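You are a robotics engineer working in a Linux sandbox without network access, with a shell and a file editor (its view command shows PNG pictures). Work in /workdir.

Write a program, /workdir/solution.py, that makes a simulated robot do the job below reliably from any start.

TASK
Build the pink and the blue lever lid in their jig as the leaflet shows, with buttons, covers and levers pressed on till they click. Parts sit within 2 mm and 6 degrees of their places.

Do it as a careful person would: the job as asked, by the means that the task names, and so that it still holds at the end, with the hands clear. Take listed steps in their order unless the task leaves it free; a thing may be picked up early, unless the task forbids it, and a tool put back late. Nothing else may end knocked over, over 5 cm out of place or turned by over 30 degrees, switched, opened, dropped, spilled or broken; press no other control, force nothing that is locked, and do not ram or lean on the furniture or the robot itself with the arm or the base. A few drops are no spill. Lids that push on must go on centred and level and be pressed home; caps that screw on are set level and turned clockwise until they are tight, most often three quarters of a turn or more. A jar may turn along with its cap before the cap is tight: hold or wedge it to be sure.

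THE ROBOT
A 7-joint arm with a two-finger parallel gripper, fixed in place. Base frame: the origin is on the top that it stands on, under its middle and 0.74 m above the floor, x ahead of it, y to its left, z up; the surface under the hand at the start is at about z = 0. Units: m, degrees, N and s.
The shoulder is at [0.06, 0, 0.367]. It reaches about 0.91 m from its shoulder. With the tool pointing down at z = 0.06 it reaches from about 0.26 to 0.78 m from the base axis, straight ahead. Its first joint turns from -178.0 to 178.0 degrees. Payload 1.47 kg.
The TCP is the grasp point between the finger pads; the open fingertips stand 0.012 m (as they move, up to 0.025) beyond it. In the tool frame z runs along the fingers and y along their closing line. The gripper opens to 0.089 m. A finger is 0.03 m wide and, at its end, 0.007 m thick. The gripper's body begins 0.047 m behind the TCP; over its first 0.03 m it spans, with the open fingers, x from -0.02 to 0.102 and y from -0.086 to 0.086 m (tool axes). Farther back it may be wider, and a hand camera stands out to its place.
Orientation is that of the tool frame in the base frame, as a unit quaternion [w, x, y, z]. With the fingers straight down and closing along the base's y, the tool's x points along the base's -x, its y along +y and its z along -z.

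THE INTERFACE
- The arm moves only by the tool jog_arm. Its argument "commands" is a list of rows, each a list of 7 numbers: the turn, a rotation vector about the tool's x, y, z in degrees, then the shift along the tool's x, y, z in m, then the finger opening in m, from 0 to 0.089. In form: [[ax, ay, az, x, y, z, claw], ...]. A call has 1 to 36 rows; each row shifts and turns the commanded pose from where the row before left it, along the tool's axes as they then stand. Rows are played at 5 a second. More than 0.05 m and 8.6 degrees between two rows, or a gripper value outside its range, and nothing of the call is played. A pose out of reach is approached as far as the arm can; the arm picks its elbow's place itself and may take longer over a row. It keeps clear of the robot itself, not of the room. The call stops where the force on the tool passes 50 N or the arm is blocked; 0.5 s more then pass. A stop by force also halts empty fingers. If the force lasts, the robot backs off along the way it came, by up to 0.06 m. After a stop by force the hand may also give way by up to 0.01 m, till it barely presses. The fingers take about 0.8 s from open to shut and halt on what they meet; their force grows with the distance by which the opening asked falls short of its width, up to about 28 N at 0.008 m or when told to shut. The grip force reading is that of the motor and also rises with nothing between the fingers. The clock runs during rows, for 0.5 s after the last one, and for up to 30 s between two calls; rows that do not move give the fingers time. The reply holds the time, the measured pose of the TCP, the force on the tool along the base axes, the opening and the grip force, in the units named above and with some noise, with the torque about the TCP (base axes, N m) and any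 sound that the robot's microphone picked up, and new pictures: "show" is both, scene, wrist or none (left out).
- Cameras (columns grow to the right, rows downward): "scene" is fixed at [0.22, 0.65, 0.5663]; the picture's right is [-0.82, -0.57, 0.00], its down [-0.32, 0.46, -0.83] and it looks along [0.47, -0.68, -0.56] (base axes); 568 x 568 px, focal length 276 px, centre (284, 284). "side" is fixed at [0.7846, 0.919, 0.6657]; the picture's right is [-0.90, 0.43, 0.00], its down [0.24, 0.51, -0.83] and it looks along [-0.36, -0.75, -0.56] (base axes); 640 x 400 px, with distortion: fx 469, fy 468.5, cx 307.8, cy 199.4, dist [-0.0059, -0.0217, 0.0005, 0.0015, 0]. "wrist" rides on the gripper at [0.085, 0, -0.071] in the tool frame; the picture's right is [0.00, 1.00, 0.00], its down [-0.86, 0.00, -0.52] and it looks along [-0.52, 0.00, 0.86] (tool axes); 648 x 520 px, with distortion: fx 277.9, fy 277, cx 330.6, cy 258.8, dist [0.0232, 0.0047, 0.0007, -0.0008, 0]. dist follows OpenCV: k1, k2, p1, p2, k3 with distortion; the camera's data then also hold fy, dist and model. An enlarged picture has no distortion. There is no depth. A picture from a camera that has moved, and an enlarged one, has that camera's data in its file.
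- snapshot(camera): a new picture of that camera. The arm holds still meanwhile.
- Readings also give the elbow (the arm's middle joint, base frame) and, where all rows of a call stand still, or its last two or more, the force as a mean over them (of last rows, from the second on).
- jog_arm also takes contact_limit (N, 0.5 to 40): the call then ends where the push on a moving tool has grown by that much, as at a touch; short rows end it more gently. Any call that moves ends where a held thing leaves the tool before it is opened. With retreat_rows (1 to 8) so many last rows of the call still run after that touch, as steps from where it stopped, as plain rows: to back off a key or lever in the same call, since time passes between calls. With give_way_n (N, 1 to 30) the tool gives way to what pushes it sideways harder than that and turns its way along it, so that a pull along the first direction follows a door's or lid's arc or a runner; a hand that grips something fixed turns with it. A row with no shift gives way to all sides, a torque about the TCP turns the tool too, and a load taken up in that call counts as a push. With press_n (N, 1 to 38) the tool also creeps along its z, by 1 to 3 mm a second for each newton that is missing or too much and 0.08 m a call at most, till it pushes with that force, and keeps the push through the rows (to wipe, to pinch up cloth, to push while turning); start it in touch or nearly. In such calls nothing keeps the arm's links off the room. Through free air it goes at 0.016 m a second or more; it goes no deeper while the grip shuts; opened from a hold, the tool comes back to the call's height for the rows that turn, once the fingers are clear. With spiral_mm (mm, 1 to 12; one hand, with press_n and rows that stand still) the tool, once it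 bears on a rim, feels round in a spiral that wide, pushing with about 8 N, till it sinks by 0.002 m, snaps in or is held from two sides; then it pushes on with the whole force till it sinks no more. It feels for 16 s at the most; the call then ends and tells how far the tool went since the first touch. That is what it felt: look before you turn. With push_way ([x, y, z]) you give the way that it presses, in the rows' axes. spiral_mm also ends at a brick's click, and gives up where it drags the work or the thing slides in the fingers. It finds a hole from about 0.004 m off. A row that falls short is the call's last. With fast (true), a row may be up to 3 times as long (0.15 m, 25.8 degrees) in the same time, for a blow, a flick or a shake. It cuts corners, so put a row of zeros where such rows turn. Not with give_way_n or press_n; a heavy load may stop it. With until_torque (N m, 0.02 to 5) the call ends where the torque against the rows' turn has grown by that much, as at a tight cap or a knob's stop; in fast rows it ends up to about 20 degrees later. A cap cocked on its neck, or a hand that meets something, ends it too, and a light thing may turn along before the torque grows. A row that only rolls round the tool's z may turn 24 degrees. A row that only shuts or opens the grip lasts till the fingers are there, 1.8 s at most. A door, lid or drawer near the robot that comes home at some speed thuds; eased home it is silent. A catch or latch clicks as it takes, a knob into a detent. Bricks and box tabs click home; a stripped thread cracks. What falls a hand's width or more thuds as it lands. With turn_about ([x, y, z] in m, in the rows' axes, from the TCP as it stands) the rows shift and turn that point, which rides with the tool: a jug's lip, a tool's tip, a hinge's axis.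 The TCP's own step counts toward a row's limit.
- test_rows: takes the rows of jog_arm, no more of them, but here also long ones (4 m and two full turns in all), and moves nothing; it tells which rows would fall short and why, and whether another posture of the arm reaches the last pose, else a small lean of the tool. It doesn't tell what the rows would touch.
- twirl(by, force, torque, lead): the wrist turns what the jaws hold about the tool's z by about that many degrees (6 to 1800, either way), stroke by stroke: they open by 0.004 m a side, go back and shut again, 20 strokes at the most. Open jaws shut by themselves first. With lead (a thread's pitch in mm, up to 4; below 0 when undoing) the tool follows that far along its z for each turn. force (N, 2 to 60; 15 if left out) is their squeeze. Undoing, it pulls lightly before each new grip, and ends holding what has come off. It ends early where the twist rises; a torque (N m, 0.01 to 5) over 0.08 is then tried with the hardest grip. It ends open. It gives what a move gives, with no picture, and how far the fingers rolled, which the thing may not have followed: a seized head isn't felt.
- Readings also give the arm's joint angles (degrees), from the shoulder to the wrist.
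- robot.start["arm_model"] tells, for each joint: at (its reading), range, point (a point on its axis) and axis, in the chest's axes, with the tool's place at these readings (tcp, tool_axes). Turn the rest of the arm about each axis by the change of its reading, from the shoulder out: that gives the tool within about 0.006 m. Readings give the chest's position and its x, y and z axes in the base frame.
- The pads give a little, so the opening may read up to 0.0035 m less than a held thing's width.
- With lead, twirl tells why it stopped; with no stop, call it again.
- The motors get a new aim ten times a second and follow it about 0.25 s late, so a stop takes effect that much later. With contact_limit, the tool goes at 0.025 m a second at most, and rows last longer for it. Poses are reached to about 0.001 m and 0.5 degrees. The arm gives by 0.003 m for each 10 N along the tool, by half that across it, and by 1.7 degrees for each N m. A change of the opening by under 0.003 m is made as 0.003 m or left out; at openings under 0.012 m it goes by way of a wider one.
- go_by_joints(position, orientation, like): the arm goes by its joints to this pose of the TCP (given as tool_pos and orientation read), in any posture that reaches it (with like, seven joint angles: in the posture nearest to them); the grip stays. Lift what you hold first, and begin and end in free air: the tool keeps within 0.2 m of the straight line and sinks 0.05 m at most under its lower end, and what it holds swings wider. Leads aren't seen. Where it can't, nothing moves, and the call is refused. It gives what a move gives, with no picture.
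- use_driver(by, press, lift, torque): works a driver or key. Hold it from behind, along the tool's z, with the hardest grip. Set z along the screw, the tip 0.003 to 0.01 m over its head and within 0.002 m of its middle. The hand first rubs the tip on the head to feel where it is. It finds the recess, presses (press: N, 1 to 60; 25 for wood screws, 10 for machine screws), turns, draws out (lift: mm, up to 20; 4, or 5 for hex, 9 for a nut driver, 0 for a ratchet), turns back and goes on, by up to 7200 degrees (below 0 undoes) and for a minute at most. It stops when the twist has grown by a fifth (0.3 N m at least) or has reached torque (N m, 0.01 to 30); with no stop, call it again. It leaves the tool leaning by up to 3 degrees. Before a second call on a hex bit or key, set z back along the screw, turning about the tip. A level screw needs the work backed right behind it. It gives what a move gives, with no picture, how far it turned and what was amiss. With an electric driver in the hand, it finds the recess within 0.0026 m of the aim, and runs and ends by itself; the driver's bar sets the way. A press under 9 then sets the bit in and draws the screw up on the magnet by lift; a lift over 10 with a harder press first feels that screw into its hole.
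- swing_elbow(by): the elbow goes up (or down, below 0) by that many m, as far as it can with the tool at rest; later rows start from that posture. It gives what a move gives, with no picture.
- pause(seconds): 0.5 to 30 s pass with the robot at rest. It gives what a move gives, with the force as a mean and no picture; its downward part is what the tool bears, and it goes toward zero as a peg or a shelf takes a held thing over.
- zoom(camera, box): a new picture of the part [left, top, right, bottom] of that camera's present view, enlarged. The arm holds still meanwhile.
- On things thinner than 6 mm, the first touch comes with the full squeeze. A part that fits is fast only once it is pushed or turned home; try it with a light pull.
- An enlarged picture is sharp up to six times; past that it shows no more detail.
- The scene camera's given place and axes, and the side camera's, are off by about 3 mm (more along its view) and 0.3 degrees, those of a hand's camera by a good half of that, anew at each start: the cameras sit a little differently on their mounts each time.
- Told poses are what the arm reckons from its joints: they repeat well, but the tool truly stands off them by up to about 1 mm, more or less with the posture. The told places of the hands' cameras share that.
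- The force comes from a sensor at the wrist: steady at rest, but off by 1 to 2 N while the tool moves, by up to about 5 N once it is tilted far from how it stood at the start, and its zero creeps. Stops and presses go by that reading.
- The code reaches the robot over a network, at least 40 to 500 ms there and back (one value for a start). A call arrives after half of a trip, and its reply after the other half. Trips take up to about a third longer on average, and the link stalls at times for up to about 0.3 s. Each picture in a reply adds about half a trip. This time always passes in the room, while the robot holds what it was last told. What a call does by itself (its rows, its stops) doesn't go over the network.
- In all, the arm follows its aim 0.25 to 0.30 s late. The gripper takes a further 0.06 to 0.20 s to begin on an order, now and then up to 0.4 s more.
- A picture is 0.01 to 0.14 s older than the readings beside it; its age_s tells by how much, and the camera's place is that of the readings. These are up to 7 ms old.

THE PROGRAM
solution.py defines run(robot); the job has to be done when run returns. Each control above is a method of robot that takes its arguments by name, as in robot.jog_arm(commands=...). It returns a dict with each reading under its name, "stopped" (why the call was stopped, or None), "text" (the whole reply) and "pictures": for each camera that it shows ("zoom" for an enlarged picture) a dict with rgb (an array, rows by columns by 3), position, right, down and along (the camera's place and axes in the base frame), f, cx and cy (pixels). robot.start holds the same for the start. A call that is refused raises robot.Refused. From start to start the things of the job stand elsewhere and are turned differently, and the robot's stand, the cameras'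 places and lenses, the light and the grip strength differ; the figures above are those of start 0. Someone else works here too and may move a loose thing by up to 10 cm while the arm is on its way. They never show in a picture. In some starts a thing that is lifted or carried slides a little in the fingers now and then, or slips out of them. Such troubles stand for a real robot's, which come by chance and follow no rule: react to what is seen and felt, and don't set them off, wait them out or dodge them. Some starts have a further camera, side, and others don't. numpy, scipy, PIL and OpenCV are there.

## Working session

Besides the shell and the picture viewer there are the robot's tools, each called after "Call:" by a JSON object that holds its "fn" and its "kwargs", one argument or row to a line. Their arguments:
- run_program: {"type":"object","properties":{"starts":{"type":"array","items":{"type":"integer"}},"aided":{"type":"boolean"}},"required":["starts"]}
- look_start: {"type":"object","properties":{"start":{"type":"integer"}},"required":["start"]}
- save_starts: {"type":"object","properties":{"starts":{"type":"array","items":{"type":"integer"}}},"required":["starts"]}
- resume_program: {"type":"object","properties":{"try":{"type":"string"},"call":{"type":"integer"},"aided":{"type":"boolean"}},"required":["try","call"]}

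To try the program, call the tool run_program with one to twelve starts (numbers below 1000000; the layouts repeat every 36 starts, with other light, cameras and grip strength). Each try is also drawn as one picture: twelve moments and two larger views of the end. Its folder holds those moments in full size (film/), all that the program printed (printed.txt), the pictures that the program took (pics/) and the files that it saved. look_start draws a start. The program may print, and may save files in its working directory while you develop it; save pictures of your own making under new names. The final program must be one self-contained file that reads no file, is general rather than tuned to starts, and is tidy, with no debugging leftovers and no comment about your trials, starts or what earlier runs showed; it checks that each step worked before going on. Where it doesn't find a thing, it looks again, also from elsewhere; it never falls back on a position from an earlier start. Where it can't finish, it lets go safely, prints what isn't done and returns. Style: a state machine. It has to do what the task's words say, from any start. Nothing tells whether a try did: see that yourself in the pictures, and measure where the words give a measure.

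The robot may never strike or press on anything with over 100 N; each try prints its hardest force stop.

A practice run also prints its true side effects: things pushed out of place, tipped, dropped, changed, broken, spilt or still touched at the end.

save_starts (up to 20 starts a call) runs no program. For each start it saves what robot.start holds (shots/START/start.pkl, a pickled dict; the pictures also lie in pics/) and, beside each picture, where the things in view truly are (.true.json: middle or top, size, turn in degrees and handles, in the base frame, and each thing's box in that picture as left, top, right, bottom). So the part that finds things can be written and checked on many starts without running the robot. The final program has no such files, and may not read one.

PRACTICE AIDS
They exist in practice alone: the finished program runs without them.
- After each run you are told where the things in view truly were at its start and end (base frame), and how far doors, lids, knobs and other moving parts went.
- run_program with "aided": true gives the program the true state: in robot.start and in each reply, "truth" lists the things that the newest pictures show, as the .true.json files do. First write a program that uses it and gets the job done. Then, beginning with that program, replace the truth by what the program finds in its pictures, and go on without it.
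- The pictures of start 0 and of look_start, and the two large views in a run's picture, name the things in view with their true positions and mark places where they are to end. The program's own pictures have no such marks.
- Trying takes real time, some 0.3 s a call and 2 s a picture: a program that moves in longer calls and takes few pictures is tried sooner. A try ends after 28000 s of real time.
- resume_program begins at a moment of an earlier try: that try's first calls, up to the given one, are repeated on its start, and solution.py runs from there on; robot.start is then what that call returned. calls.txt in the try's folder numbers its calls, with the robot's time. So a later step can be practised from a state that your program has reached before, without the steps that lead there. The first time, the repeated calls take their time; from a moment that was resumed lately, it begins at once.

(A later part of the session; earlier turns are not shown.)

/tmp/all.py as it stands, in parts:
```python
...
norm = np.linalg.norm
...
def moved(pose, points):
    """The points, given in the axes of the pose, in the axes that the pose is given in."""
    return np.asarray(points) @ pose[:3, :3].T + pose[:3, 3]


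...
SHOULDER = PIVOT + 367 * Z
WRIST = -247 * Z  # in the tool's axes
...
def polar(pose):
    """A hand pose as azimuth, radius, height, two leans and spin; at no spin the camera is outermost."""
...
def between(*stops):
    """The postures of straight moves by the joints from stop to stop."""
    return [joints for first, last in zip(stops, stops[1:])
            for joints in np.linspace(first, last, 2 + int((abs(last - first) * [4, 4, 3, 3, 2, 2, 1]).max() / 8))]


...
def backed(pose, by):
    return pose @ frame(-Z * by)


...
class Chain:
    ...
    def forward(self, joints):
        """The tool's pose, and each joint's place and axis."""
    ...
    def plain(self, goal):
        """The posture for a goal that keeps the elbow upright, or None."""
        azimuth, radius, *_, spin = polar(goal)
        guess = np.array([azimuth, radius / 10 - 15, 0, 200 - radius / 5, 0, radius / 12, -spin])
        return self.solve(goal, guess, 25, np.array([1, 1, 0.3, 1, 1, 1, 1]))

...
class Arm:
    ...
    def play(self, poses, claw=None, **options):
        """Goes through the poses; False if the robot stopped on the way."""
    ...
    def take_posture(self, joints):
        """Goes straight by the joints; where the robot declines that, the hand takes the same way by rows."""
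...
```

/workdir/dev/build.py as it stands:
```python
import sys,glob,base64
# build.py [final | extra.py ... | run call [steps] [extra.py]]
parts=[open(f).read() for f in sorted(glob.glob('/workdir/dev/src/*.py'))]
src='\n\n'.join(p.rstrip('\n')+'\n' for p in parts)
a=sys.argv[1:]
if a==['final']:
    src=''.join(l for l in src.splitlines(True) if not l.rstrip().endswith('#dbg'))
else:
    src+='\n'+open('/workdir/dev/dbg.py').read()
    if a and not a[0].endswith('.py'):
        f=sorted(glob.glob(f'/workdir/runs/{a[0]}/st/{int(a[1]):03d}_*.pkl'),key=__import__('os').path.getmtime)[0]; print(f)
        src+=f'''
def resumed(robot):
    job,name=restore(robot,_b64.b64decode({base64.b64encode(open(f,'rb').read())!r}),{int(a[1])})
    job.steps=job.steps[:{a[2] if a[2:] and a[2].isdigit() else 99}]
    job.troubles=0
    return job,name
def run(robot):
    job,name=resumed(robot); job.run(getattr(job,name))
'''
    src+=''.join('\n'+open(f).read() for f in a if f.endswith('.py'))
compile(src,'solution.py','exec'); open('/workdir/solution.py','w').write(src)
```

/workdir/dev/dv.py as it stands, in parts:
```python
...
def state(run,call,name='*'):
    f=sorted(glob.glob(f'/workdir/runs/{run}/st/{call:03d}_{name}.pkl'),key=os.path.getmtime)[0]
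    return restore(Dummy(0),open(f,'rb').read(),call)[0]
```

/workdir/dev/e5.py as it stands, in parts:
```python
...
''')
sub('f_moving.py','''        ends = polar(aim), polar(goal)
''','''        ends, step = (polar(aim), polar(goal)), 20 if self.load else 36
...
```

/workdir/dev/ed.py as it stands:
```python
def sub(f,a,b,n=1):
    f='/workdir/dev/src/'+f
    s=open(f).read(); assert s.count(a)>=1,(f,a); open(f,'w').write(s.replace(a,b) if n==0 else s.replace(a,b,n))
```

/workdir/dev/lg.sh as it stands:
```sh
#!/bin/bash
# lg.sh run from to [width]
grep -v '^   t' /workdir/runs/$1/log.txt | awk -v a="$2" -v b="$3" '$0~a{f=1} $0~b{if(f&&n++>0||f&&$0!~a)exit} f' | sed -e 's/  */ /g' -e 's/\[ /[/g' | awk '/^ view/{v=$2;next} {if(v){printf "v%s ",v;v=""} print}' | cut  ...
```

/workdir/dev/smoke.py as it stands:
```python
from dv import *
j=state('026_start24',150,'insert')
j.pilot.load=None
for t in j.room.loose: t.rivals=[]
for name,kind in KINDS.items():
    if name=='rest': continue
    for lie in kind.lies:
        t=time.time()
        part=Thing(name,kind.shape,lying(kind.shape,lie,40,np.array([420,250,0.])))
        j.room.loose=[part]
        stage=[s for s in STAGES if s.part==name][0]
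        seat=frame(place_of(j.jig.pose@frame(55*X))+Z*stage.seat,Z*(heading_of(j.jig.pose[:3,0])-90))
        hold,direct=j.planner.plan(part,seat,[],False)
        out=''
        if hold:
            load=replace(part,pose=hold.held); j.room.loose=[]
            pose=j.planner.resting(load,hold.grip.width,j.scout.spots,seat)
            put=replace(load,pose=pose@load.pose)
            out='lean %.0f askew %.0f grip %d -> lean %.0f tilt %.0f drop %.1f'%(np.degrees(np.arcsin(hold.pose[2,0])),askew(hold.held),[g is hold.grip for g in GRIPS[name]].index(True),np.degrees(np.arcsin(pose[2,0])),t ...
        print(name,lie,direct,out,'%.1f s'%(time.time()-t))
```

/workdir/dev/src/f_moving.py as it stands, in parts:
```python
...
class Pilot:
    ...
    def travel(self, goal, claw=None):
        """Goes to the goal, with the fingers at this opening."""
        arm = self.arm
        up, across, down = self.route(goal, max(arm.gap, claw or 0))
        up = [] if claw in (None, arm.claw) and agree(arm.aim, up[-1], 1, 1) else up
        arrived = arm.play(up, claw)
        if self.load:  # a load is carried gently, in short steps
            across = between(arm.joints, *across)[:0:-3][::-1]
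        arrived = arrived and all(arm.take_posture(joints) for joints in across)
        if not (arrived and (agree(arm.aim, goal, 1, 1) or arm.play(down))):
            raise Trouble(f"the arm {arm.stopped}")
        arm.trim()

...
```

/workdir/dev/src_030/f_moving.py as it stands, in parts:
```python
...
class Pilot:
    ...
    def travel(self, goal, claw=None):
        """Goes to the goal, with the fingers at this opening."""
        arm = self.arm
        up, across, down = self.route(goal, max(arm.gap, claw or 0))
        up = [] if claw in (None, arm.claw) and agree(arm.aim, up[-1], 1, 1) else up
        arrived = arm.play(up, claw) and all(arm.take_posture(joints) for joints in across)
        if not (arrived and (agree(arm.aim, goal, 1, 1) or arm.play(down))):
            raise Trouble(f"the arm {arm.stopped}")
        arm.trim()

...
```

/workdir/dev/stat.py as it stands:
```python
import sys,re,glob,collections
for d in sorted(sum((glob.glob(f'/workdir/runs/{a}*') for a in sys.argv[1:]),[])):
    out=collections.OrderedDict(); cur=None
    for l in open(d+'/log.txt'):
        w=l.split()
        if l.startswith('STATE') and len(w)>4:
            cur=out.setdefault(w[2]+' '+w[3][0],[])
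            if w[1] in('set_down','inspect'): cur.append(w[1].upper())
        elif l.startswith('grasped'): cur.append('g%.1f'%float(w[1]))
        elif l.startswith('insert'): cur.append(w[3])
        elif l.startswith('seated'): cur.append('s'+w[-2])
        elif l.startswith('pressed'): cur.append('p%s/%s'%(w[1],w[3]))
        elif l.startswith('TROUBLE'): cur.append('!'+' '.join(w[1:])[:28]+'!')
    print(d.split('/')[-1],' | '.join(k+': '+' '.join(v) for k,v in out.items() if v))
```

```bash
cd /workdir/runs/034_start28; grep -v '^   t' log.txt | grep -v -E "view|  seen" | sed -e 's/  */ /g' -e 's/\[ /[/g' -e 's/np.[a-z0-9]*//g'| cut -c1-150; grep -B4 "held thing" log.txt | grep '^   t' | cut -c1-150
```

```text
STATE grasp seal pink 2 s call 257
grasped 16.8 [0.3 -0.1 -0. -0.1 -0. -0. ]
STATE set_down seal pink 6 s call 261
 way Turnover(lean=(-50.0), roll=0, tilt=None, cost=0)
 lies [588.9 228.9 0. 0. 0. -0. ] 0.46; [588.2 231.1 11. 0. 180. -0. ] 0.31;
STATE choose seal pink 28 s call 282
plan seal [157.8 -59.7 0. 0. 0. 0. ] [-31.3 115. 33.5 -14.5 23.9 31.3] open 28 cost 10.9 True
STATE approach seal pink 28 s call 282
plan seal [158.2 -60.5 0. 0. 0. 0. ] [-31.5 115.7 33.5 -14.6 23.9 31.5] open 28 cost 8.6 True
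STATE grasp seal pink 34 s call 287
grasped 14.0 [-0.4 0.5 0.6 -0.1 -0.1 -0.1]
STATE carry seal pink 38 s call 290
TROUBLE the arm the held thing left the tool; the commanded pose is now the measured one
STATE recover seal pink 41 s call 294
STATE choose seal pink 42 s call 295
plan seal [588.9 228.9 0. 0. 0. -0. ] [23.4 576.3 29.4 -0. -0. 16.6] open 28 cost 4.7 True
STATE approach seal pink 42 s call 295
plan seal [590.1 228.8 0. 0. 0. 0. ] [23.4 577.4 29.4 -0. -0. 16.6] open 28 cost 3.1 True
STATE grasp seal pink 47 s call 300
grasped 13.6 [-0.3 0.3 0.1 0. 0.3 0. ]
STATE carry seal pink 53 s call 304
STATE line_up seal pink 61 s call 312
held [-0.1 0.4 0.2] [0.2 0.6 -0. ] 0.46
base valve [-0. -0.1 0. ] [0. 0. -0.] 0.62
STATE insert seal pink 62 s call 314
insert 0 height 16.2 off [0.7 -0.3 -0.1 -0.1 -0.2 40.1]
STATE release seal pink 71 s call 320
seated [1. -0.3 0.3 -0.3 0. -0. ] 0.62 220
STATE next_step seal pink 74 s call 324
STATE choose seal blue 74 s call 324
plan seal [279.6 -62.2 11. 0. 180. 0. ] [-15.8 228.4 35.1 -12.2 25.2 25.8] open 48 cost 67.0 False
STATE approach seal blue 93 s call 330
plan seal [280.5 -63.9 11. 0. 180. 0. ] [-16.1 229.8 35.1 -12.3 25.1 26.1] open 48 cost 66.2 False
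STATE grasp seal blue 106 s call 335
grasped 16.8 [0.3 -0.5 -0.2 0. 0.2 0.2]
STATE set_down seal blue 113 s call 339
 way Turnover(lean=(55.0), roll=0, tilt=None, cost=0)
STATE choose seal blue 142 s call 362
plan seal [347.4 295.4 11. 0. 180. 0. ] [47.2 413.4 32.6 -55.6 7.1 -97.2] open 48 cost 38.4 False
STATE approach seal blue 143 s call 362
plan seal [347.5 295.1 11. 0. 180. 0. ] [47.2 415. 32.6 -53.5 16.5 -107.2] open 48 cost 38.4 False
STATE grasp seal blue 148 s call 365
grasped 16.400000000000002 [-0.2 -1. -0.2 -0.1 -0.2 0.1]
STATE set_down seal blue 154 s call 369
 way Turnover(lean=(-50.0), roll=0, tilt=None, cost=0)
STATE choose seal blue 174 s call 385
plan seal [360.8 331.7 11. 0. 180. 0. ] [46.7 446.7 33.7 49.7 -5.8 83.3] open 48 cost 39.8 False
STATE approach seal blue 176 s call 385
plan seal [361.2 331.8 11. 0. 180. 0. ] [46.7 447.1 33.7 49.7 -5.8 83.3] open 48 cost 39.1 False
STATE grasp seal blue 182 s call 390
grasped 16.400000000000002 [0. 0. -0. 0.2 -0.1 0. ]
STATE set_down seal blue 187 s call 393
 way Turnover(lean=(-50.0), roll=0, tilt=None, cost=0)
TROUBLE the arm the held thing left the tool; the commanded pose is now the measured one
STATE recover seal blue 199 s call 405
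STATE choose seal blue 200 s call 406
plan seal [377.4 337.3 0. 0. 0. 0. ] [46.7 463.2 29.4 -0. -0. 83.3] open 28 cost 0.0 True
STATE approach seal blue 205 s call 410
plan seal [377.3 338.6 0. 0. 0. 0. ] [46.9 464. 29.4 -0. -0. 83.1] open 28 cost 0.0 True
STATE grasp seal blue 212 s call 415
grasped 14.0 [-0. 0.3 -0.2 0. 0.1 -0. ]
STATE carry seal blue 216 s call 419
STATE line_up seal blue 223 s call 427
held [-0.1 0.3 -0. ] [0. 0.6 0.1] 0.48
base valve [0.4 -0.4 0. ] [0. 0. 0.] 0.57
STATE insert seal blue 225 s call 429
insert 0 height 16.6 off [0.2 0.3 0.3 -0.1 -0.2 0. ]
STATE release seal blue 231 s call 431
seated [0.5 0.4 0.1 -0.3 -0.1 0. ] 0.66 222
STATE next_step seal blue 234 s call 435
STATE finish 234 s call 435
   t415.0 [-25.6 140.2 105.5 -12.2  25.2  25.7] J [-10.  -8.  -7. 171. -13.  44.  -6.] F [ 0.3 -0.4  1.2] g14.0   
   t415.9 [-20.6 169.4 109.4 -12.9  24.9  26.1] J [ -7.  -4.  -5. 166. -12.  46.  -6.] F [ 0.2 -0.4  1. ] g14.0   
   t416.8 [-13.1 211.4 113.2 -13.   24.8  26.4] J [ -4.   1.  -1. 158. -12.  48.  -8.] F [ 0.2 -0.3  0.9] g14.0   
   t417.9 [ -7.9 239.9 114.7 -13.4  25.   26.3] J [ -2.   5.   1. 152. -13.  50.  -8.] F [ 0.5 -0.2  1.5] g0.0  the held thing left the tool; the comm
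   t570.3 [ 48.3 444.4  76.8   0.2   3.2  85.9] J [ 49.  25.  -1. 131.   1.  27. -87.] F [ 0.3 -0.3  0.3] g16.4   
   t571.4 [ 49.8 441.1  73.6  -4.1   5.4  85. ] J [ 53.  26.  -2. 129.  -6.  30. -78.] F [ 0.4 -0.3  0.3] g16.4   
   t572.5 [ 51.2 438.4  71.9 -12.2   7.   84.5] J [ 57.  28.  -2. 127. -19.  35. -64.] F [ 0.  -0.2  0.3] g16.4   
   t573.6 [ 52.  441.4  74.8 -21.5   5.8  84. ] J [ 66.  29.  -7. 125. -28.  38. -52.] F [ 0.1 -0.2  0.1] g16.4   
   t575.0 [ 52.7 442.6  74.1 -27.9   5.7  84. ] J [ 69.  31.  -6. 123. -35.  43. -44.] F [ 0.3 -0.2  0.1] g0.0  the held thing left the tool; the comm
```

```bash
cd /workdir/dev; cp -r src src_034; python3 - <<'E'
from ed import sub
sub('f_moving.py','''        arrived = arm.play(up, claw)
        if self.load:  # a load is carried gently, in short steps
            across = between(arm.joints, *across)[:0:-3][::-1]
        arrived = arrived and all(arm.take_posture(joints) for joints in across)
''','''        arrived = arm.play(up, claw) and all(arm.take_posture(joints) for joints in across)
''')
E
grep -n "the arm {" src/*.py; sed -i 's/raise Trouble(f"the arm {arm.stopped}")/raise Trouble(f"a move ended early ({arm.stopped})")/' src/*.py; python3 smoke.py | wc -l; python3 build.py
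```

```text
src/f_moving.py:103:            raise Trouble(f"the arm {arm.stopped}")
src/i_job.py:223:            raise Trouble(f"the arm {arm.stopped}")
src/i_job.py:298:            raise Trouble(f"the arm {arm.stopped}")
38
```

Call:
{"fn": "run_program", "kwargs": {
  "starts": [27,30,32,33,34,35]
}}

```text
start 27: the program ran to its end; ended at 669 s after 432 calls; force stops 0; side effects: none; picture: runs/035_start27/film.png
truly, at the start (base frame, m): lid valve middle [0.432, -0.284, 0.023], turned 20.0 degrees; valve seal middle [0.328, 0.094, 0.006], turned 121.0 degrees; lid stopper middle [0.231, -0.05, 0.012], turned -4.0 degrees; valve spring middle [0.368, 0.163, 0.008], turned 0.0 degrees; lid valve middle [0.378, -0.222, 0.023], turned 21.0 degrees; valve seal middle [0.305, -0.392, 0.006], turned 107.0 degrees; lid stopper middle [0.222, -0.398, 0.012], turned -169.0 degrees; valve spring middle [0.431, -0.18, 0.008], turned 172.0 degrees; valve button middle [0.397, -0.046, 0.006], turned 18.0 degrees; lid cover middle [0.17, 0.13, 0.014], turned 40.0 degrees; lid lever middle [0.336, -0.057, 0.005], turned 24.0 degrees; valve button middle [0.379, -0.392, 0.006], turned -52.0 degrees; lid cover middle [0.311, -0.47, 0.014], turned -86.0 degrees; lid lever middle [0.445, -0.597, 0.005], turned 124.0 degrees; leaflet middle [0.579, -0.24, 0.133], turned -90.0 degrees
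truly, at the end (base frame, m): lid valve middle [0.266, -0.296, 0.035], turned 0.0 degrees; valve seal middle [0.265, -0.296, 0.022], turned 52.0 degrees; lid stopper middle [0.265, -0.186, 0.032], turned -35.0 degrees; valve spring middle [0.266, -0.296, 0.041], turned -76.0 degrees; lid valve middle [0.265, -0.185, 0.035], turned 3.0 degrees; valve seal middle [0.265, -0.186, 0.022], turned 124.0 degrees; lid stopper middle [0.265, -0.296, 0.032], turned -158.0 degrees; valve spring middle [0.265, -0.186, 0.041], turned 139.0 degrees; valve button middle [0.266, -0.296, 0.056], turned -33.0 degrees; lid cover middle [0.267, -0.186, 0.052], turned 0.0 degrees; lid lever middle [0.245, -0.185, 0.063], turned -1.0 degrees; valve button middle [0.265, -0.185, 0.056], turned -40.0 degrees; lid cover middle [0.267, -0.296, 0.052], turned 0.0 degrees; lid lever middle [0.246, -0.296, 0.063], turned 0.0 degrees; leaflet middle [0.579, -0.24, 0.133], turned -90.0 degrees
Both lids are built.

start 30: the program ran to its end; ended at 654 s after 455 calls; force stops 0; side effects: none; picture: runs/035_start30/film.png
truly, at the start (base frame, m): lid valve middle [0.504, -0.01, 0.023], turned -175.0 degrees; valve seal middle [0.69, 0.289, 0.006], turned -99.0 degrees; lid stopper middle [0.503, 0.12, 0.012], turned 139.0 degrees; valve spring middle [0.491, 0.305, 0.008], turned 134.0 degrees; lid valve middle [0.6, 0.051, 0.023], turned -145.0 degrees; valve seal middle [0.256, -0.183, 0.006], turned -75.0 degrees; lid stopper middle [0.335, -0.08, 0.012], turned -153.0 degrees; valve spring middle [0.295, -0.13, 0.008], turned -139.0 degrees; valve button middle [0.414, 0.233, 0.006], turned 103.0 degrees; lid cover middle [0.597, 0.163, 0.014], turned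 -57.0 degrees; lid lever middle [0.467, 0.193, 0.005], turned -142.0 degrees; valve button middle [0.285, -0.372, 0.006], turned -145.0 degrees; lid cover middle [0.349, -0.307, 0.014], turned 149.0 degrees; lid lever middle [0.396, -0.025, 0.005], turned -105.0 degrees; leaflet middle [0.593, -0.155, 0.133], turned -135.0 degrees
truly, at the end (base frame, m): lid valve middle [0.41, 0.106, 0.035], turned -156.0 degrees; valve seal middle [0.332, 0.029, 0.022], turned -115.0 degrees; lid stopper middle [0.409, 0.107, 0.032], turned 156.0 degrees; valve spring middle [0.333, 0.029, 0.041], turned 110.0 degrees; lid valve middle [0.332, 0.029, 0.035], turned -146.0 degrees; valve seal middle [0.409, 0.107, 0.022], turned -11.0 degrees; lid stopper middle [0.332, 0.029, 0.032], turned -132.0 degrees; valve spring middle [0.409, 0.107, 0.041], turned -95.0 degrees; valve button middle [0.41, 0.106, 0.056], turned 90.0 degrees; lid cover middle [0.411, 0.105, 0.052], turned -45.0 degrees; lid lever middle [0.396, 0.121, 0.063], turned -45.0 degrees; valve button middle [0.332, 0.029, 0.056], turned -84.0 degrees; lid cover middle [0.334, 0.028, 0.052], turned -45.0 degrees; lid lever middle [0.319, 0.043, 0.063], turned -45.0 degrees; leaflet middle [0.593, -0.155, 0.133], turned -135.0 degrees
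Both lids are built.

start 32: the program ran to its end; ended at 448 s after 283 calls; force stops 0; side effects: none; picture: runs/035_start32/film.png
truly, at the start (base frame, m): lid valve middle [0.54, 0.195, 0.023], turned -44.0 degrees; valve seal middle [0.516, 0.348, 0.006], turned -11.0 degrees; lid stopper middle [0.625, 0.507, 0.012], turned -84.0 degrees; valve spring middle [0.584, 0.247, 0.008], turned 135.0 degrees; lid valve middle [0.348, -0.151, 0.023], turned 121.0 degrees; valve seal middle [0.154, -0.084, 0.006], turned -54.0 degrees; lid stopper middle [0.271, -0.036, 0.012], turned -123.0 degrees; valve spring middle [0.377, -0.002, 0.008], turned -48.0 degrees; valve button middle [0.591, 0.305, 0.006], turned 18.0 degrees; lid cover middle [0.463, 0.13, 0.014], turned -152.0 degrees; lid lever middle [0.737, 0.404, 0.005], turned 121.0 degrees; valve button middle [0.423, 0.009, 0.006], turned 67.0 degrees; lid cover middle [0.207, 0.109, 0.014], turned -176.0 degrees; lid lever middle [0.382, 0.139, 0.005], turned -144.0 degrees; leaflet middle [0.595, -0.002, 0.133], turned -133.0 degrees
truly, at the end (base frame, m): lid valve middle [0.41, 0.248, 0.035], turned -29.0 degrees; valve seal middle [0.41, 0.248, 0.022], turned -14.0 degrees; lid stopper middle [0.41, 0.248, 0.032], turned -70.0 degrees; valve spring middle [0.584, 0.247, 0.008], turned 135.0 degrees; lid valve middle [0.333, 0.17, 0.035], turned -174.0 degrees; valve seal middle [0.333, 0.17, 0.022], turned -112.0 degrees; lid stopper middle [0.271, -0.036, 0.012], turned -123.0 degrees; valve spring middle [0.377, -0.002, 0.008], turned -48.0 degrees; valve button middle [0.591, 0.305, 0.006], turned 18.0 degrees; lid cover middle [0.463, 0.13, 0.014], turned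 -152.0 degrees; lid lever middle [0.737, 0.404, 0.005], turned 121.0 degrees; valve button middle [0.423, 0.009, 0.006], turned 67.0 degrees; lid cover middle [0.207, 0.109, 0.014], turned -176.0 degrees; lid lever middle [0.382, 0.139, 0.005], turned -144.0 degrees; leaflet middle [0.595, -0.002, 0.133], turned -133.0 degrees
stopper of the blue lid: it looks different from each side
stopper of the blue lid: it looks different from each side
stopper of the blue lid: it looks different from each side
stopper of the blue lid: it looks different from each side
stopper of the blue lid: it looks different from each side
stopper of the blue lid: it looks different from each side
stopper of the blue lid: it looks different from each side
Not done: stopper of the blue lid, spring of the pink lid, spring of the blue lid, button of the pink lid, button of the blue lid, cover of the pink lid, cover of the blue lid, lever of the pink lid, lever of the blue lid

start 33: the program ran to its end; ended at 806 s after 521 calls; force stops 0; side effects: none; picture: runs/035_start33/film.png
truly, at the start (base frame, m): lid valve middle [0.567, -0.32, 0.023], turned -162.0 degrees; valve seal middle [0.422, -0.364, 0.006], turned -100.0 degrees; lid stopper middle [0.493, -0.367, 0.012], turned 148.0 degrees; valve spring middle [0.552, -0.383, 0.008], turned 70.0 degrees; lid valve middle [0.339, -0.363, 0.023], turned -157.0 degrees; valve seal middle [0.095, -0.244, 0.006], turned -34.0 degrees; lid stopper middle [0.189, -0.242, 0.012], turned 118.0 degrees; valve spring middle [0.265, -0.362, 0.008], turned 81.0 degrees; valve button middle [0.611, -0.401, 0.006], turned 165.0 degrees; lid cover middle [0.651, -0.172, 0.014], turned 115.0 degrees; lid lever middle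 [0.427, -0.45, 0.005], turned 168.0 degrees; valve button middle [0.042, -0.31, 0.006], turned -142.0 degrees; lid cover middle [0.15, -0.413, 0.014], turned -165.0 degrees; lid lever middle [0.059, -0.513, 0.005], turned -135.0 degrees; leaflet middle [0.36, -0.579, 0.133], turned 180.0 degrees
truly, at the end (base frame, m): lid valve middle [0.306, -0.265, 0.035], turned -173.0 degrees; valve seal middle [0.416, -0.265, 0.022], turned -87.0 degrees; lid stopper middle [0.415, -0.265, 0.032], turned 157.0 degrees; valve spring middle [0.306, -0.265, 0.041], turned 65.0 degrees; lid valve middle [0.416, -0.265, 0.035], turned -135.0 degrees; valve seal middle [0.306, -0.265, 0.022], turned 102.0 degrees; lid stopper middle [0.306, -0.265, 0.032], turned 127.0 degrees; valve button middle [0.416, -0.265, 0.056], turned 163.0 degrees; lid cover middle [0.415, -0.267, 0.052], turned -91.0 degrees; lid lever middle [0.415, -0.245, 0.063], turned -91.0 degrees; valve button middle [0.306, -0.265, 0.056], turned -86.0 degrees; lid cover middle [0.306, -0.267, 0.052], turned -90.0 degrees; lid lever middle [0.306, -0.245, 0.063], turned -90.0 degrees; leaflet middle [0.36, -0.579, 0.133], turned 180.0 degrees
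seal of the blue lid: a move ended early (the held thing left the tool; the commanded pose is now the measured one)
stopper of the pink lid: it is no longer where it was
Both lids are built.

start 34: the program ran to its end; ended at 714 s after 518 calls; force stops 0; side effects: none; picture: runs/035_start34/film.png
truly, at the start (base frame, m): lid valve middle [0.813, 0.278, 0.023], turned 153.0 degrees; valve seal middle [0.56, 0.009, 0.006], turned -55.0 degrees; lid stopper middle [0.669, 0.209, 0.012], turned -52.0 degrees; valve spring middle [0.624, 0.049, 0.008], turned 100.0 degrees; lid valve middle [0.394, -0.081, 0.023], turned 83.0 degrees; valve seal middle [0.46, -0.055, 0.006], turned -148.0 degrees; lid stopper middle [0.644, 0.104, 0.012], turned 42.0 degrees; valve spring middle [0.428, -0.118, 0.008], turned 88.0 degrees; valve button middle [0.582, 0.124, 0.006], turned -126.0 degrees; lid cover middle [0.499, 0.247, 0.014], turned 34.0 degrees; lid lever middle [0.589, -0.017, 0.005], turned -90.0 degrees; valve button middle [0.484, -0.008, 0.006], turned 89.0 degrees; lid cover middle [0.38, -0.179, 0.014], turned -140.0 degrees; lid lever middle [0.237, -0.336, 0.005], turned -146.0 degrees
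truly, at the end (base frame, m): lid valve middle [0.367, -0.007, 0.035], turned -165.0 degrees; valve seal middle [0.368, -0.007, 0.022], turned -60.0 degrees; lid stopper middle [0.446, 0.071, 0.032], turned -56.0 degrees; valve spring middle [0.368, -0.006, 0.041], turned 108.0 degrees; lid valve middle [0.446, 0.071, 0.035], turned 112.0 degrees; valve seal middle [0.446, 0.071, 0.022], turned -129.0 degrees; lid stopper middle [0.367, -0.006, 0.032], turned 26.0 degrees; valve spring middle [0.446, 0.071, 0.041], turned 114.0 degrees; valve button middle [0.367, -0.007, 0.056], turned -141.0 degrees; lid cover middle [0.447, 0.07, 0.052], turned -44.0 degrees; lid lever middle [0.432, 0.085, 0.063], turned -44.0 degrees; valve button middle [0.446, 0.071, 0.056], turned -161.0 degrees; lid cover middle [0.369, -0.008, 0.052], turned -45.0 degrees; lid lever middle [0.353, 0.007, 0.063], turned -44.0 degrees; leaflet middle [0.628, -0.19, 0.133], turned -135.0 degrees
button of the pink lid: it does not go in
Both lids are built.

start 35: the program ran to its end; ended at 614 s after 468 calls; force stops 0; side effects: none; picture: runs/035_start35/film.png
truly, at the start (base frame, m): lid valve middle [0.433, 0.476, 0.023], turned -139.0 degrees; valve seal middle [0.289, 0.649, 0.006], turned -37.0 degrees; lid stopper middle [0.143, 0.605, 0.012], turned 170.0 degrees; valve spring middle [0.306, 0.599, 0.008], turned 52.0 degrees; lid valve middle [0.43, 0.4, 0.023], turned 56.0 degrees; valve seal middle [0.27, 0.117, 0.006], turned -111.0 degrees; lid stopper middle [0.416, 0.308, 0.012], turned 48.0 degrees; valve spring middle [0.493, 0.017, 0.008], turned -82.0 degrees; valve button middle [0.351, 0.456, 0.006], turned -123.0 degrees; lid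 cover middle [0.403, 0.574, 0.014], turned 30.0 degrees; lid lever middle [0.392, 0.714, 0.005], turned 142.0 degrees; valve button middle [0.349, 0.214, 0.006], turned -35.0 degrees; lid cover middle [0.412, 0.137, 0.014], turned -91.0 degrees; lid lever middle [0.277, 0.211, 0.005], turned 73.0 degrees; leaflet middle [0.579, 0.36, 0.133], turned -90.0 degrees
truly, at the end (base frame, m): lid valve middle [0.265, 0.305, 0.035], turned -137.0 degrees; valve seal middle [0.264, 0.305, 0.022], turned -37.0 degrees; lid stopper middle [0.264, 0.416, 0.032], turned 149.0 degrees; valve spring middle [0.265, 0.415, 0.041], turned 44.0 degrees; lid valve middle [0.265, 0.416, 0.035], turned 64.0 degrees; valve seal middle [0.264, 0.415, 0.022], turned -89.0 degrees; lid stopper middle [0.264, 0.305, 0.032], turned 57.0 degrees; valve spring middle [0.264, 0.305, 0.041], turned -49.0 degrees; valve button middle [0.265, 0.416, 0.056], turned -118.0 degrees; lid cover middle [0.266, 0.416, 0.052], turned 0.0 degrees; lid lever middle [0.245, 0.416, 0.063], turned 0.0 degrees; valve button middle [0.265, 0.305, 0.056], turned -17.0 degrees; lid cover middle [0.266, 0.305, 0.052], turned 0.0 degrees; lid lever middle [0.245, 0.305, 0.063], turned 0.0 degrees; leaflet middle [0.579, 0.36, 0.133], turned -90.0 degrees
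Both lids are built.
```

```bash
cd /workdir/dev; ./lg.sh 035_start32 'STATE choose stopper blue' 'TROUBLE' 170 | head -40; echo; python3 stat.py 035 | cut -c1-900
```

```text
STATE choose stopper blue 266 s call 167
plan stopper [269.1 -35.8 0. 0. 0. 0. ] [-10.3 211.4 37.4 13.2 -4.7 -109.7] open 65 cost 4.3 True
STATE approach stopper blue 266 s call 167
v35  seen stopper blue [270. -36.3 0. 0. 0. 0. ] (1657, 0.64, 1.0, 0.6) w4.0; doubts [259. -104.]
plan stopper [270. -36.3 0. 0. 0. 0. ] [-10.4 212.4 37.4 13.2 -4.7 -109.6] open 65 cost 4.2 True
v36  seen stopper blue [270. -36.2 0. 0. 0. 0. ] (1633, 0.63, 1.0, 0.6) w4.0; doubts [258. -104.]
plan stopper [270. -36.2 0. 0. 0. 0. ] [-10.3 212.4 37.4 13.2 -4.7 -109.7] open 65 cost 4.2 True
v37  seen stopper blue [270. -36.2 0. 0. 0. 0. ] (1649, 0.64, 1.0, 0.6) w4.0; doubts [258. -104.]
plan stopper [270. -36.2 0. 0. 0. 0. ] [-10.3 212.4 37.4 13.2 -4.7 -109.7] open 65 cost 4.2 True
v38  seen stopper blue [270. -36.2 0. 0. 0. 0. ] (1648, 0.64, 1.0, 0.6) w4.0; doubts [258. -104.]
plan stopper [270. -36.2 0. 0. 0. 0. ] [-10.3 212.4 37.4 13.2 -4.7 -109.7] open 65 cost 4.2 True
v39  seen stopper blue [270. -36.2 0. 0. 0. 0. ] (1652, 0.64, 1.0, 0.6) w4.0; doubts [258. -104.]
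plan stopper [270. -36.2 0. 0. 0. 0. ] [-10.3 212.4 37.4 13.2 -4.7 -109.7] open 65 cost 4.2 True

035_start27 valve p: g6.8 12.4 s0.65 | valve b: g6.8 12.2 s0.64 | seal p: g13.3 18.7 s0.46 | seal b: g12.2 16.0 s0.59 | stopper p: g50.4 19.7 s0.62 | stopper b: g50.8 19.5 s0.52 | spring p: g12.2 39.3 s0.51 | spring b: g12.2 38.8 s0.52 | button p: g14.0 51.4 s0.72 p1/15.7 | button b: g14.0 50.9 s0.70 p1/28.6 | cover p: g59.8 39.9 s0.57 p1/0.0 | cover b: g60.1 39.6 s0.57 p1/19.6 | lever p: g18.0 75.9 61.8 s0.51 p1/24.6 | lever b: g18.0 61.9 s0.63 p1/13.9
035_start30 valve p: g6.8 12.1 s0.73 | valve b: g6.8 12.2 s0.72 | seal p: g12.4 15.9 s0.59 | seal b: g12.4 15.9 s0.59 | stopper p: g50.0 19.7 s0.63 | stopper b: g50.8 19.6 s0.66 | spring p: g12.0 39.9 s0.57 | spring b: g12.4 39.2 s0.59 | button p: g14.0 51.0 s0.65 p1/12.5 | button b: g14.0 51.0 s0.72 p1/19.8 | cover p: g60.0 39.7 s0.57 p1/21.4 | cover b: g59.6 39.5 s0.58 p1/11.8 | lever p: g18.0 62.8 s0.45 p1/19.4 | lever b: g14.0 SET_DOWN g18.0 62.2 s0.62 p1/25.5
035_start32 valve p: g6.8 12.4 s0.67 | valve b: g6.8 12.6 s0.69 | seal p: g13.6 15.7 s0.64 | seal b: g13.9 SET_DOWN g13.3 16.1 s0.64 | stopper p: g50.5 19.9 s0.63 | stopper b: !it looks different from each! !it looks different from each! !it looks different from each! !it looks different from each! !it looks different from each! !it looks different from each! !it looks different from each!
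035_start33 valve p: g6.9 11.7 s0.66 | valve b: g6.9 11.5 s0.64 | seal p: g13.5 15.4 s0.57 | seal b: g14.1 !a move ended early (the held! g16.8 SET_DOWN g17.1 SET_DOWN g17.1 SET_DOWN g13.5 15.9 s0.65 | stopper p: !it is no longer where it was! g50.1 19.4 s0.58 | stopper b: g50.7 19.1 s0.55 | spring p: g12.3 39.5 s0.55 | spring b: g12.3 38.4 s0.51 | button p: g14.1 51.4 s0.68 p1/23.3 | button b: g14.1 50.9 s0.74 p1/15.6 | cover p: g59.7 39.1 s0.56 p1/19.8 | cover b: g60.0 38.9 s0.53 p1/19.7 | lever p: g18.0 74.6 60.5 s0.55 p1/18.8 | lever b: g18.0 61.9 s0.56 p1/16.9
035_start34 valve p: g6.8 12.6 s0.65 | valve b: g6.8 SET_DOWN g6.8 12.5 s0.68 | seal p: g14.0 16.5 s0.66 | seal b: g14.0 15.9 s0.60 | stopper p: g50.8 19.5 s0.62 | stopper b: g50.0 19.4 s0.62 | spring p: g12.1 38.7 s0.60 | spring b: g12.4 38.7 s0.53 | button p: g14.0 56.2 55.2 56.3 54.8 54.5 56.3 54.7 !it does not go in! SET_DOWN g14.0 52.5 s0.77 p1/17.2 | button b: g14.0 51.1 s0.79 p1/25.0 | cover p: g59.6 39.2 s0.61 p1/15.3 | cover b: g59.9 39.2 s0.69 p1/-0.3 | lever p: g18.0 63.0 s0.45 p1/20.4 | lever b: g18.0 62.5 s0.62 p1/14.9
035_start35 valve p: g6.9 11.7 s0.68 | valve b: g6.9 12.2 s0.69 | seal p: g13.6 16.3 s0.57 | seal b: g12.4 SET_DOWN g12.4 16.0 s0.58 | stopper p: g50.8 20.3 s0.52 | stopper b: g50.4 19.4 s0.55 | spring p: g12.9 38.8 s0.52 | spring b: g12.4 39.2 s0.53 | button p: g14.0 50.8 s0.61 p1/18.4 | button b: g14.0 50.9 s0.70 p1/25.0 | cover p: g59.6 39.6 s0.55 p1/15.4 | cover b: g59.6 39.6 s0.53 p1/15.0 | lever p: g66.5 SET_DOWN g17.9 62.3 s0.51 p1/24.7 | lever b: g17.9 71.4 60.5 s0.56 p1/23.2
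```

```bash
cd /workdir/runs/035_start32; awk '/STATE choose stopper blue/{f=1} f' log.txt | head -32 | cut -c1-160 | sed -e 's/  */ /g'; echo ....;  cd ../035_start34;  awk '/STATE choose button pink/{f=1} /STATE choose button blue/{exit} f' log.txt | grep -E "^(plan|held|base|insert|rub|grasped|seated|pressed)" | cut -c1-160 | sed -e 's/  */ /g'
```

```text
STATE choose stopper blue 266 s call 167
plan stopper [269.1 -35.8 0. 0. 0. 0. ] [ -10.3 211.4 37.4 13.2 -4.7 -109.7] open 65 cost 4.3 True
STATE approach stopper blue 266 s call 167
 t289.3 [ 35. 426.3 108.1 12.1 -7. -120.3] J [ 29. 16. 5. 142. 35. 19. 86.] F [-0.5 -0.2 0.2] g64.8 
 t291.4 [ -14.1 300. 108.2 13.3 -3.7 -106. ] J [-11. 0. -4. 162. 45. 19. 62.] F [-0.8 0.2 -0.4] g64.8 
 t292.8 [ -14. 223.8 97.8 13.4 -3.8 -105.9] J [-14. -8. 2. 175. 57. 16. 52.] F [-0.5 0. 0. ] g64.8 REACH
 t294.0 [ -14. 224.3 97.8 13.3 -3.7 -105.9] J [-14. -8. 2. 175. 56. 16. 52.] F [-0.5 0.1 0. ] g64.8 
 view 35
 seen stopper blue [270. -36.3 0. 0. 0. 0. ] (1657, 0.64, 1.0, 0.6) w4.0; doubts [ 259. -104.]
plan stopper [270. -36.3 0. 0. 0. 0. ] [ -10.4 212.4 37.4 13.2 -4.7 -109.6] open 65 cost 4.2 True
 t296.7 [ -14. 224.3 97.8 13.3 -3.7 -105.9] J [-14. -8. 2. 175. 56. 16. 52.] F [-0.5 0. 0.1] g64.8 REACH
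 t297.9 [ -14. 224.3 97.8 13.3 -3.7 -105.9] J [-14. -8. 2. 175. 56. 16. 52.] F [-0.5 0. 0. ] g64.8 
 view 36
 seen stopper blue [270. -36.2 0. 0. 0. 0. ] (1633, 0.63, 1.0, 0.6) w4.0; doubts [ 258. -104.]
plan stopper [270. -36.2 0. 0. 0. 0. ] [ -10.3 212.4 37.4 13.2 -4.7 -109.7] open 65 cost 4.2 True
 t300.8 [ -14. 224.3 97.8 13.3 -3.7 -105.9] J [-14. -8. 2. 175. 56. 16. 52.] F [-0.5 0. 0. ] g64.8 REACH
 t302.0 [ -14. 224.3 97.8 13.3 -3.7 -105.9] J [-14. -8. 2. 175. 56. 16. 52.] F [-0.6 0. 0. ] g64.8 
 view 37
 seen stopper blue [270. -36.2 0. 0. 0. 0. ] (1649, 0.64, 1.0, 0.6) w4.0; doubts [ 258. -104.]
plan stopper [270. -36.2 0. 0. 0. 0. ] [ -10.3 212.4 37.4 13.2 -4.7 -109.7] open 65 cost 4.2 True
 t304.9 [ -14. 224.3 97.8 13.3 -3.7 -105.9] J [-14. -8. 2. 175. 56. 16. 52.] F [-0.6 0. 0. ] g64.8 REACH
 t306.1 [ -14. 224.3 97.8 13.3 -3.7 -105.9] J [-14. -8. 2. 175. 56. 16. 52.] F [-0.6 0. 0.1] g64.8 
 view 38
 seen stopper blue [270. -36.2 0. 0. 0. 0. ] (1648, 0.64, 1.0, 0.6) w4.0; doubts [ 258. -104.]
plan stopper [270. -36.2 0. 0. 0. 0. ] [ -10.3 212.4 37.4 13.2 -4.7 -109.7] open 65 cost 4.2 True
 t308.9 [ -14. 224.3 97.8 13.3 -3.7 -105.9] J [-14. -8. 2. 175. 56. 16. 52.] F [-0.5 0. 0. ] g64.8 REACH
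 t310.1 [ -14. 224.3 97.8 13.3 -3.7 -105.9] J [-14. -8. 2. 175. 56. 16. 52.] F [-0.6 0. 0. ] g64.8 
 view 39
 seen stopper blue [270. -36.2 0. 0. 0. 0. ] (1652, 0.64, 1.0, 0.6) w4.0; doubts [ 258. -104.]
plan stopper [270. -36.2 0. 0. 0. 0. ] [ -10.3 212.4 37.4 13.2 -4.7 -109.7] open 65 cost 4.2 True
TROUBLE it looks different from each side
STATE recover stopper blue 287 s call 184
....
plan button [483.6 -7.7 0. 0. 0. 0. ] [ -1. 423.6 27.4 -0. -0. 1. ] open 28 cost 0.1 True
plan button [483.6 -7.6 0. 0. 0. 0. ] [ -1. 423.7 27.4 -0. -0. 1. ] open 28 cost 0.0 True
grasped 14.0 [ 0.4 -0.1 -0.4 -0.1 -0.1 0.3]
held [-0.8 -0.5 0.7] [-0.3 -0.2 -0. ] 0.55
base stopper [-0.2 -0.1 0. ] [0. 0. 0.] 0.61
rub at 56.4
insert 0 height 56.2 off [ 0.7 0.5 6.2 -0.3 0. 59.9]
held [-0.4 0. 0.4] [-0. -0.5 -0.1] 0.56
base stopper [ 0.6 -0.4 0. ] [0. 0. 0.] 0.60
rub at 56.6
insert 1 height 55.2 off [ 0.3 -0.1 5.2 0. -0.1 60. ]
held [-0.2 -0. 0.3] [-0. -0.4 0. ] 0.52
base stopper [ 0.1 -0.1 0. ] [0. 0. 0.] 0.61
rub at 56.5
insert 2 height 56.3 off [ 1.7 0.4 6.3 -0.1 0. 60. ]
held [-0.2 -0. 0.2] [-0. -1. 0.] 0.54
base stopper [-0.2 -0.2 0. ] [0. 0. 0.] 0.62
rub at 56.0
insert 3 height 54.8 off [-0.9 0.1 4.8 0.1 -0. 60. ]
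held [ 0. 0. -0.] [ 0. -0.5 0. ] 0.53
base stopper [-0.2 0.3 0. ] [0. 0. 0.] 0.60
rub at 55.7
insert 4 height 54.5 off [ 0.5 -0.8 4.5 0. -0.3 60.2]
held [ 0.2 -0. -0.2] [-0. -0.2 -0. ] 0.53
base stopper [ 0.3 -0.1 0. ] [0. 0. 0.] 0.64
rub at 56.4
insert 5 height 56.3 off [ 1.2 1.5 6.3 -0.1 -0.1 60. ]
held [-0.2 0. 0.2] [-0. -0.7 -0. ] 0.54
base stopper [ 0.3 -0.2 0. ] [0. 0. 0.] 0.64
rub at 55.3
insert 6 height 54.7 off [-0.5 -0.3 4.7 0. 0.3 60. ]
plan button [524.5 -9.6 -0. 0. 0. 0. ] [ -1.2 464.6 27.4 0. -0. 91.2] open 28 cost 0.1 True
plan button [524.4 -9.7 0. 0. 0. 0. ] [ -1.2 464.5 27.4 0. -0. 91.2] open 28 cost 0.0 True
grasped 14.0 [-0.2 0.3 -0.2 0. -0. -0.2]
held [ 0.9 -0.6 -1.2] [0.1 0.8 0. ] 0.46
base stopper [-0.8 0.1 0. ] [0. 0. 0.] 0.59
rub at 57.9
insert 0 height 52.5 off [ 0. 0.3 2.5 0. 0.2 59.8]
seated [ 0.8 -0.4 0.3 0.1 0. 0. ] 0.77 87
pressed 1 force 17.2 [0.1 1.1 0.2]
```

```bash
cd /workdir/dev; grep -h REACH ../runs/03*/log.txt ../runs/029*/log.txt | sed -e 's/  */ /g' | cut -c1-110 | awk '{$1="";print}' | uniq | awk 'NR%2==0' | head -40; python3 - <<'E'
from dv import *
job=state('035_start32',167,'approach')
ch=job.arm.chain; print(ch.low,ch.high)
h=backed(job.hold.pose,60); print(polar(h),ch.plain(h),norm(moved(h,WRIST)-SHOULDER))
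J=np.array([-14,-8,2,175,56,16,52.]); p=ch.forward(J)[0]; print(polar(p),norm(moved(p,WRIST)-SHOULDER))
E
cat /workdir/runs/035_start32/calls.txt | sed -n 168,172p
```

```text
 [ -14. 224.3 97.8 13.3 -3.7 -105.9] J [-14. -8. 2. 175. 56. 16. 52.] F [-0.5 0. 0.1] g64.8 REACH
 [ -14. 224.3 97.8 13.3 -3.7 -105.9] J [-14. -8. 2. 175. 56. 16. 52.] F [-0.6 0. 0. ] g64.8 REACH
 [ -14. 224.3 97.8 13.3 -3.7 -105.9] J [-14. -8. 2. 175. 56. 16. 52.] F [-0.5 -0.1 0. ] g64.8 REACH
 [ -14. 224.3 97.8 13.3 -3.7 -105.9] J [-14. -8. 2. 175. 56. 16. 52.] F [-0.5 0. -0.1] g64.8 REACH
 [ -14. 224.3 97.8 13.3 -3.7 -105.9] J [-14. -8. 2. 175. 56. 16. 52.] F [-0.6 0.2 0. ] g64.8 REACH
 [ -14. 224.3 97.8 13.3 -3.7 -105.9] J [-14. -8. 2. 175. 56. 16. 52.] F [-0.4 0. 0. ] g64.8 REACH
 [ -14. 224.3 97.8 13.3 -3.7 -105.9] J [-14. -8. 2. 175. 56. 16. 52.] F [-0.5 -0.1 0. ] g64.8 REACH
 [ -14. 224.3 97.8 13.3 -3.7 -105.9] J [-14. -8. 2. 175. 56. 16. 52.] F [-0.5 -0.1 -0.1] g64.8 REACH
 [ -14. 224.3 97.8 13.3 -3.7 -105.9] J [-14. -8. 2. 175. 56. 16. 52.] F [-0.5 0. -0.1] g64.8 REACH
 [ -14. 224.3 97.8 13.3 -3.7 -105.9] J [-14. -8. 2. 175. 56. 16. 52.] F [-0.5 -0.1 0. ] g64.8 REACH
 [ -14. 224.3 97.8 13.3 -3.7 -105.9] J [-14. -8. 2. 175. 56. 16. 52.] F [-0.6 0.1 -0.1] g64.8 REACH
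 [ -14. 224.3 97.8 13.3 -3.7 -105.9] J [-14. -8. 2. 175. 56. 16. 52.] F [-0.5 0. -0.1] g64.8 REACH
 [ -14. 224.3 97.8 13.3 -3.7 -105.9] J [-14. -8. 2. 175. 56. 16. 52.] F [-0.5 -0.1 -0.1] g64.8 REACH
 [ -14. 224.3 97.8 13.3 -3.7 -105.9] J [-14. -8. 2. 175. 56. 16. 52.] F [-0.5 -0.1 0.1] g64.8 REACH
 [ -14. 224.3 97.8 13.3 -3.7 -105.9] J [-14. -8. 2. 175. 56. 16. 52.] F [-0.5 -0.1 0.1] g64.8 REACH
 [ -14. 224.3 97.8 13.3 -3.7 -105.9] J [-14. -8. 2. 175. 56. 16. 52.] F [-0.6 -0.1 0. ] g64.8 REACH
[-169. -110. -169.   36. -169.  -89. -169.] [169. 112. 169. 179. 169. 172. 169.]
[ -14.1  207.    95.6   13.5   -3.8 -105.9] [-12.4 -10.5  -0.1 178.1  58.9  15.7  50. ] 201.57060706172243
[ -13.5  224.8   97.2   13.    -3.5 -105.1] 218.92420966401244
168 289.3 s jog_arm
169 291.4 s go_by_joints
170 292.8 s jog_arm
171 294.0 s pause
172 294.2 s zoom
```

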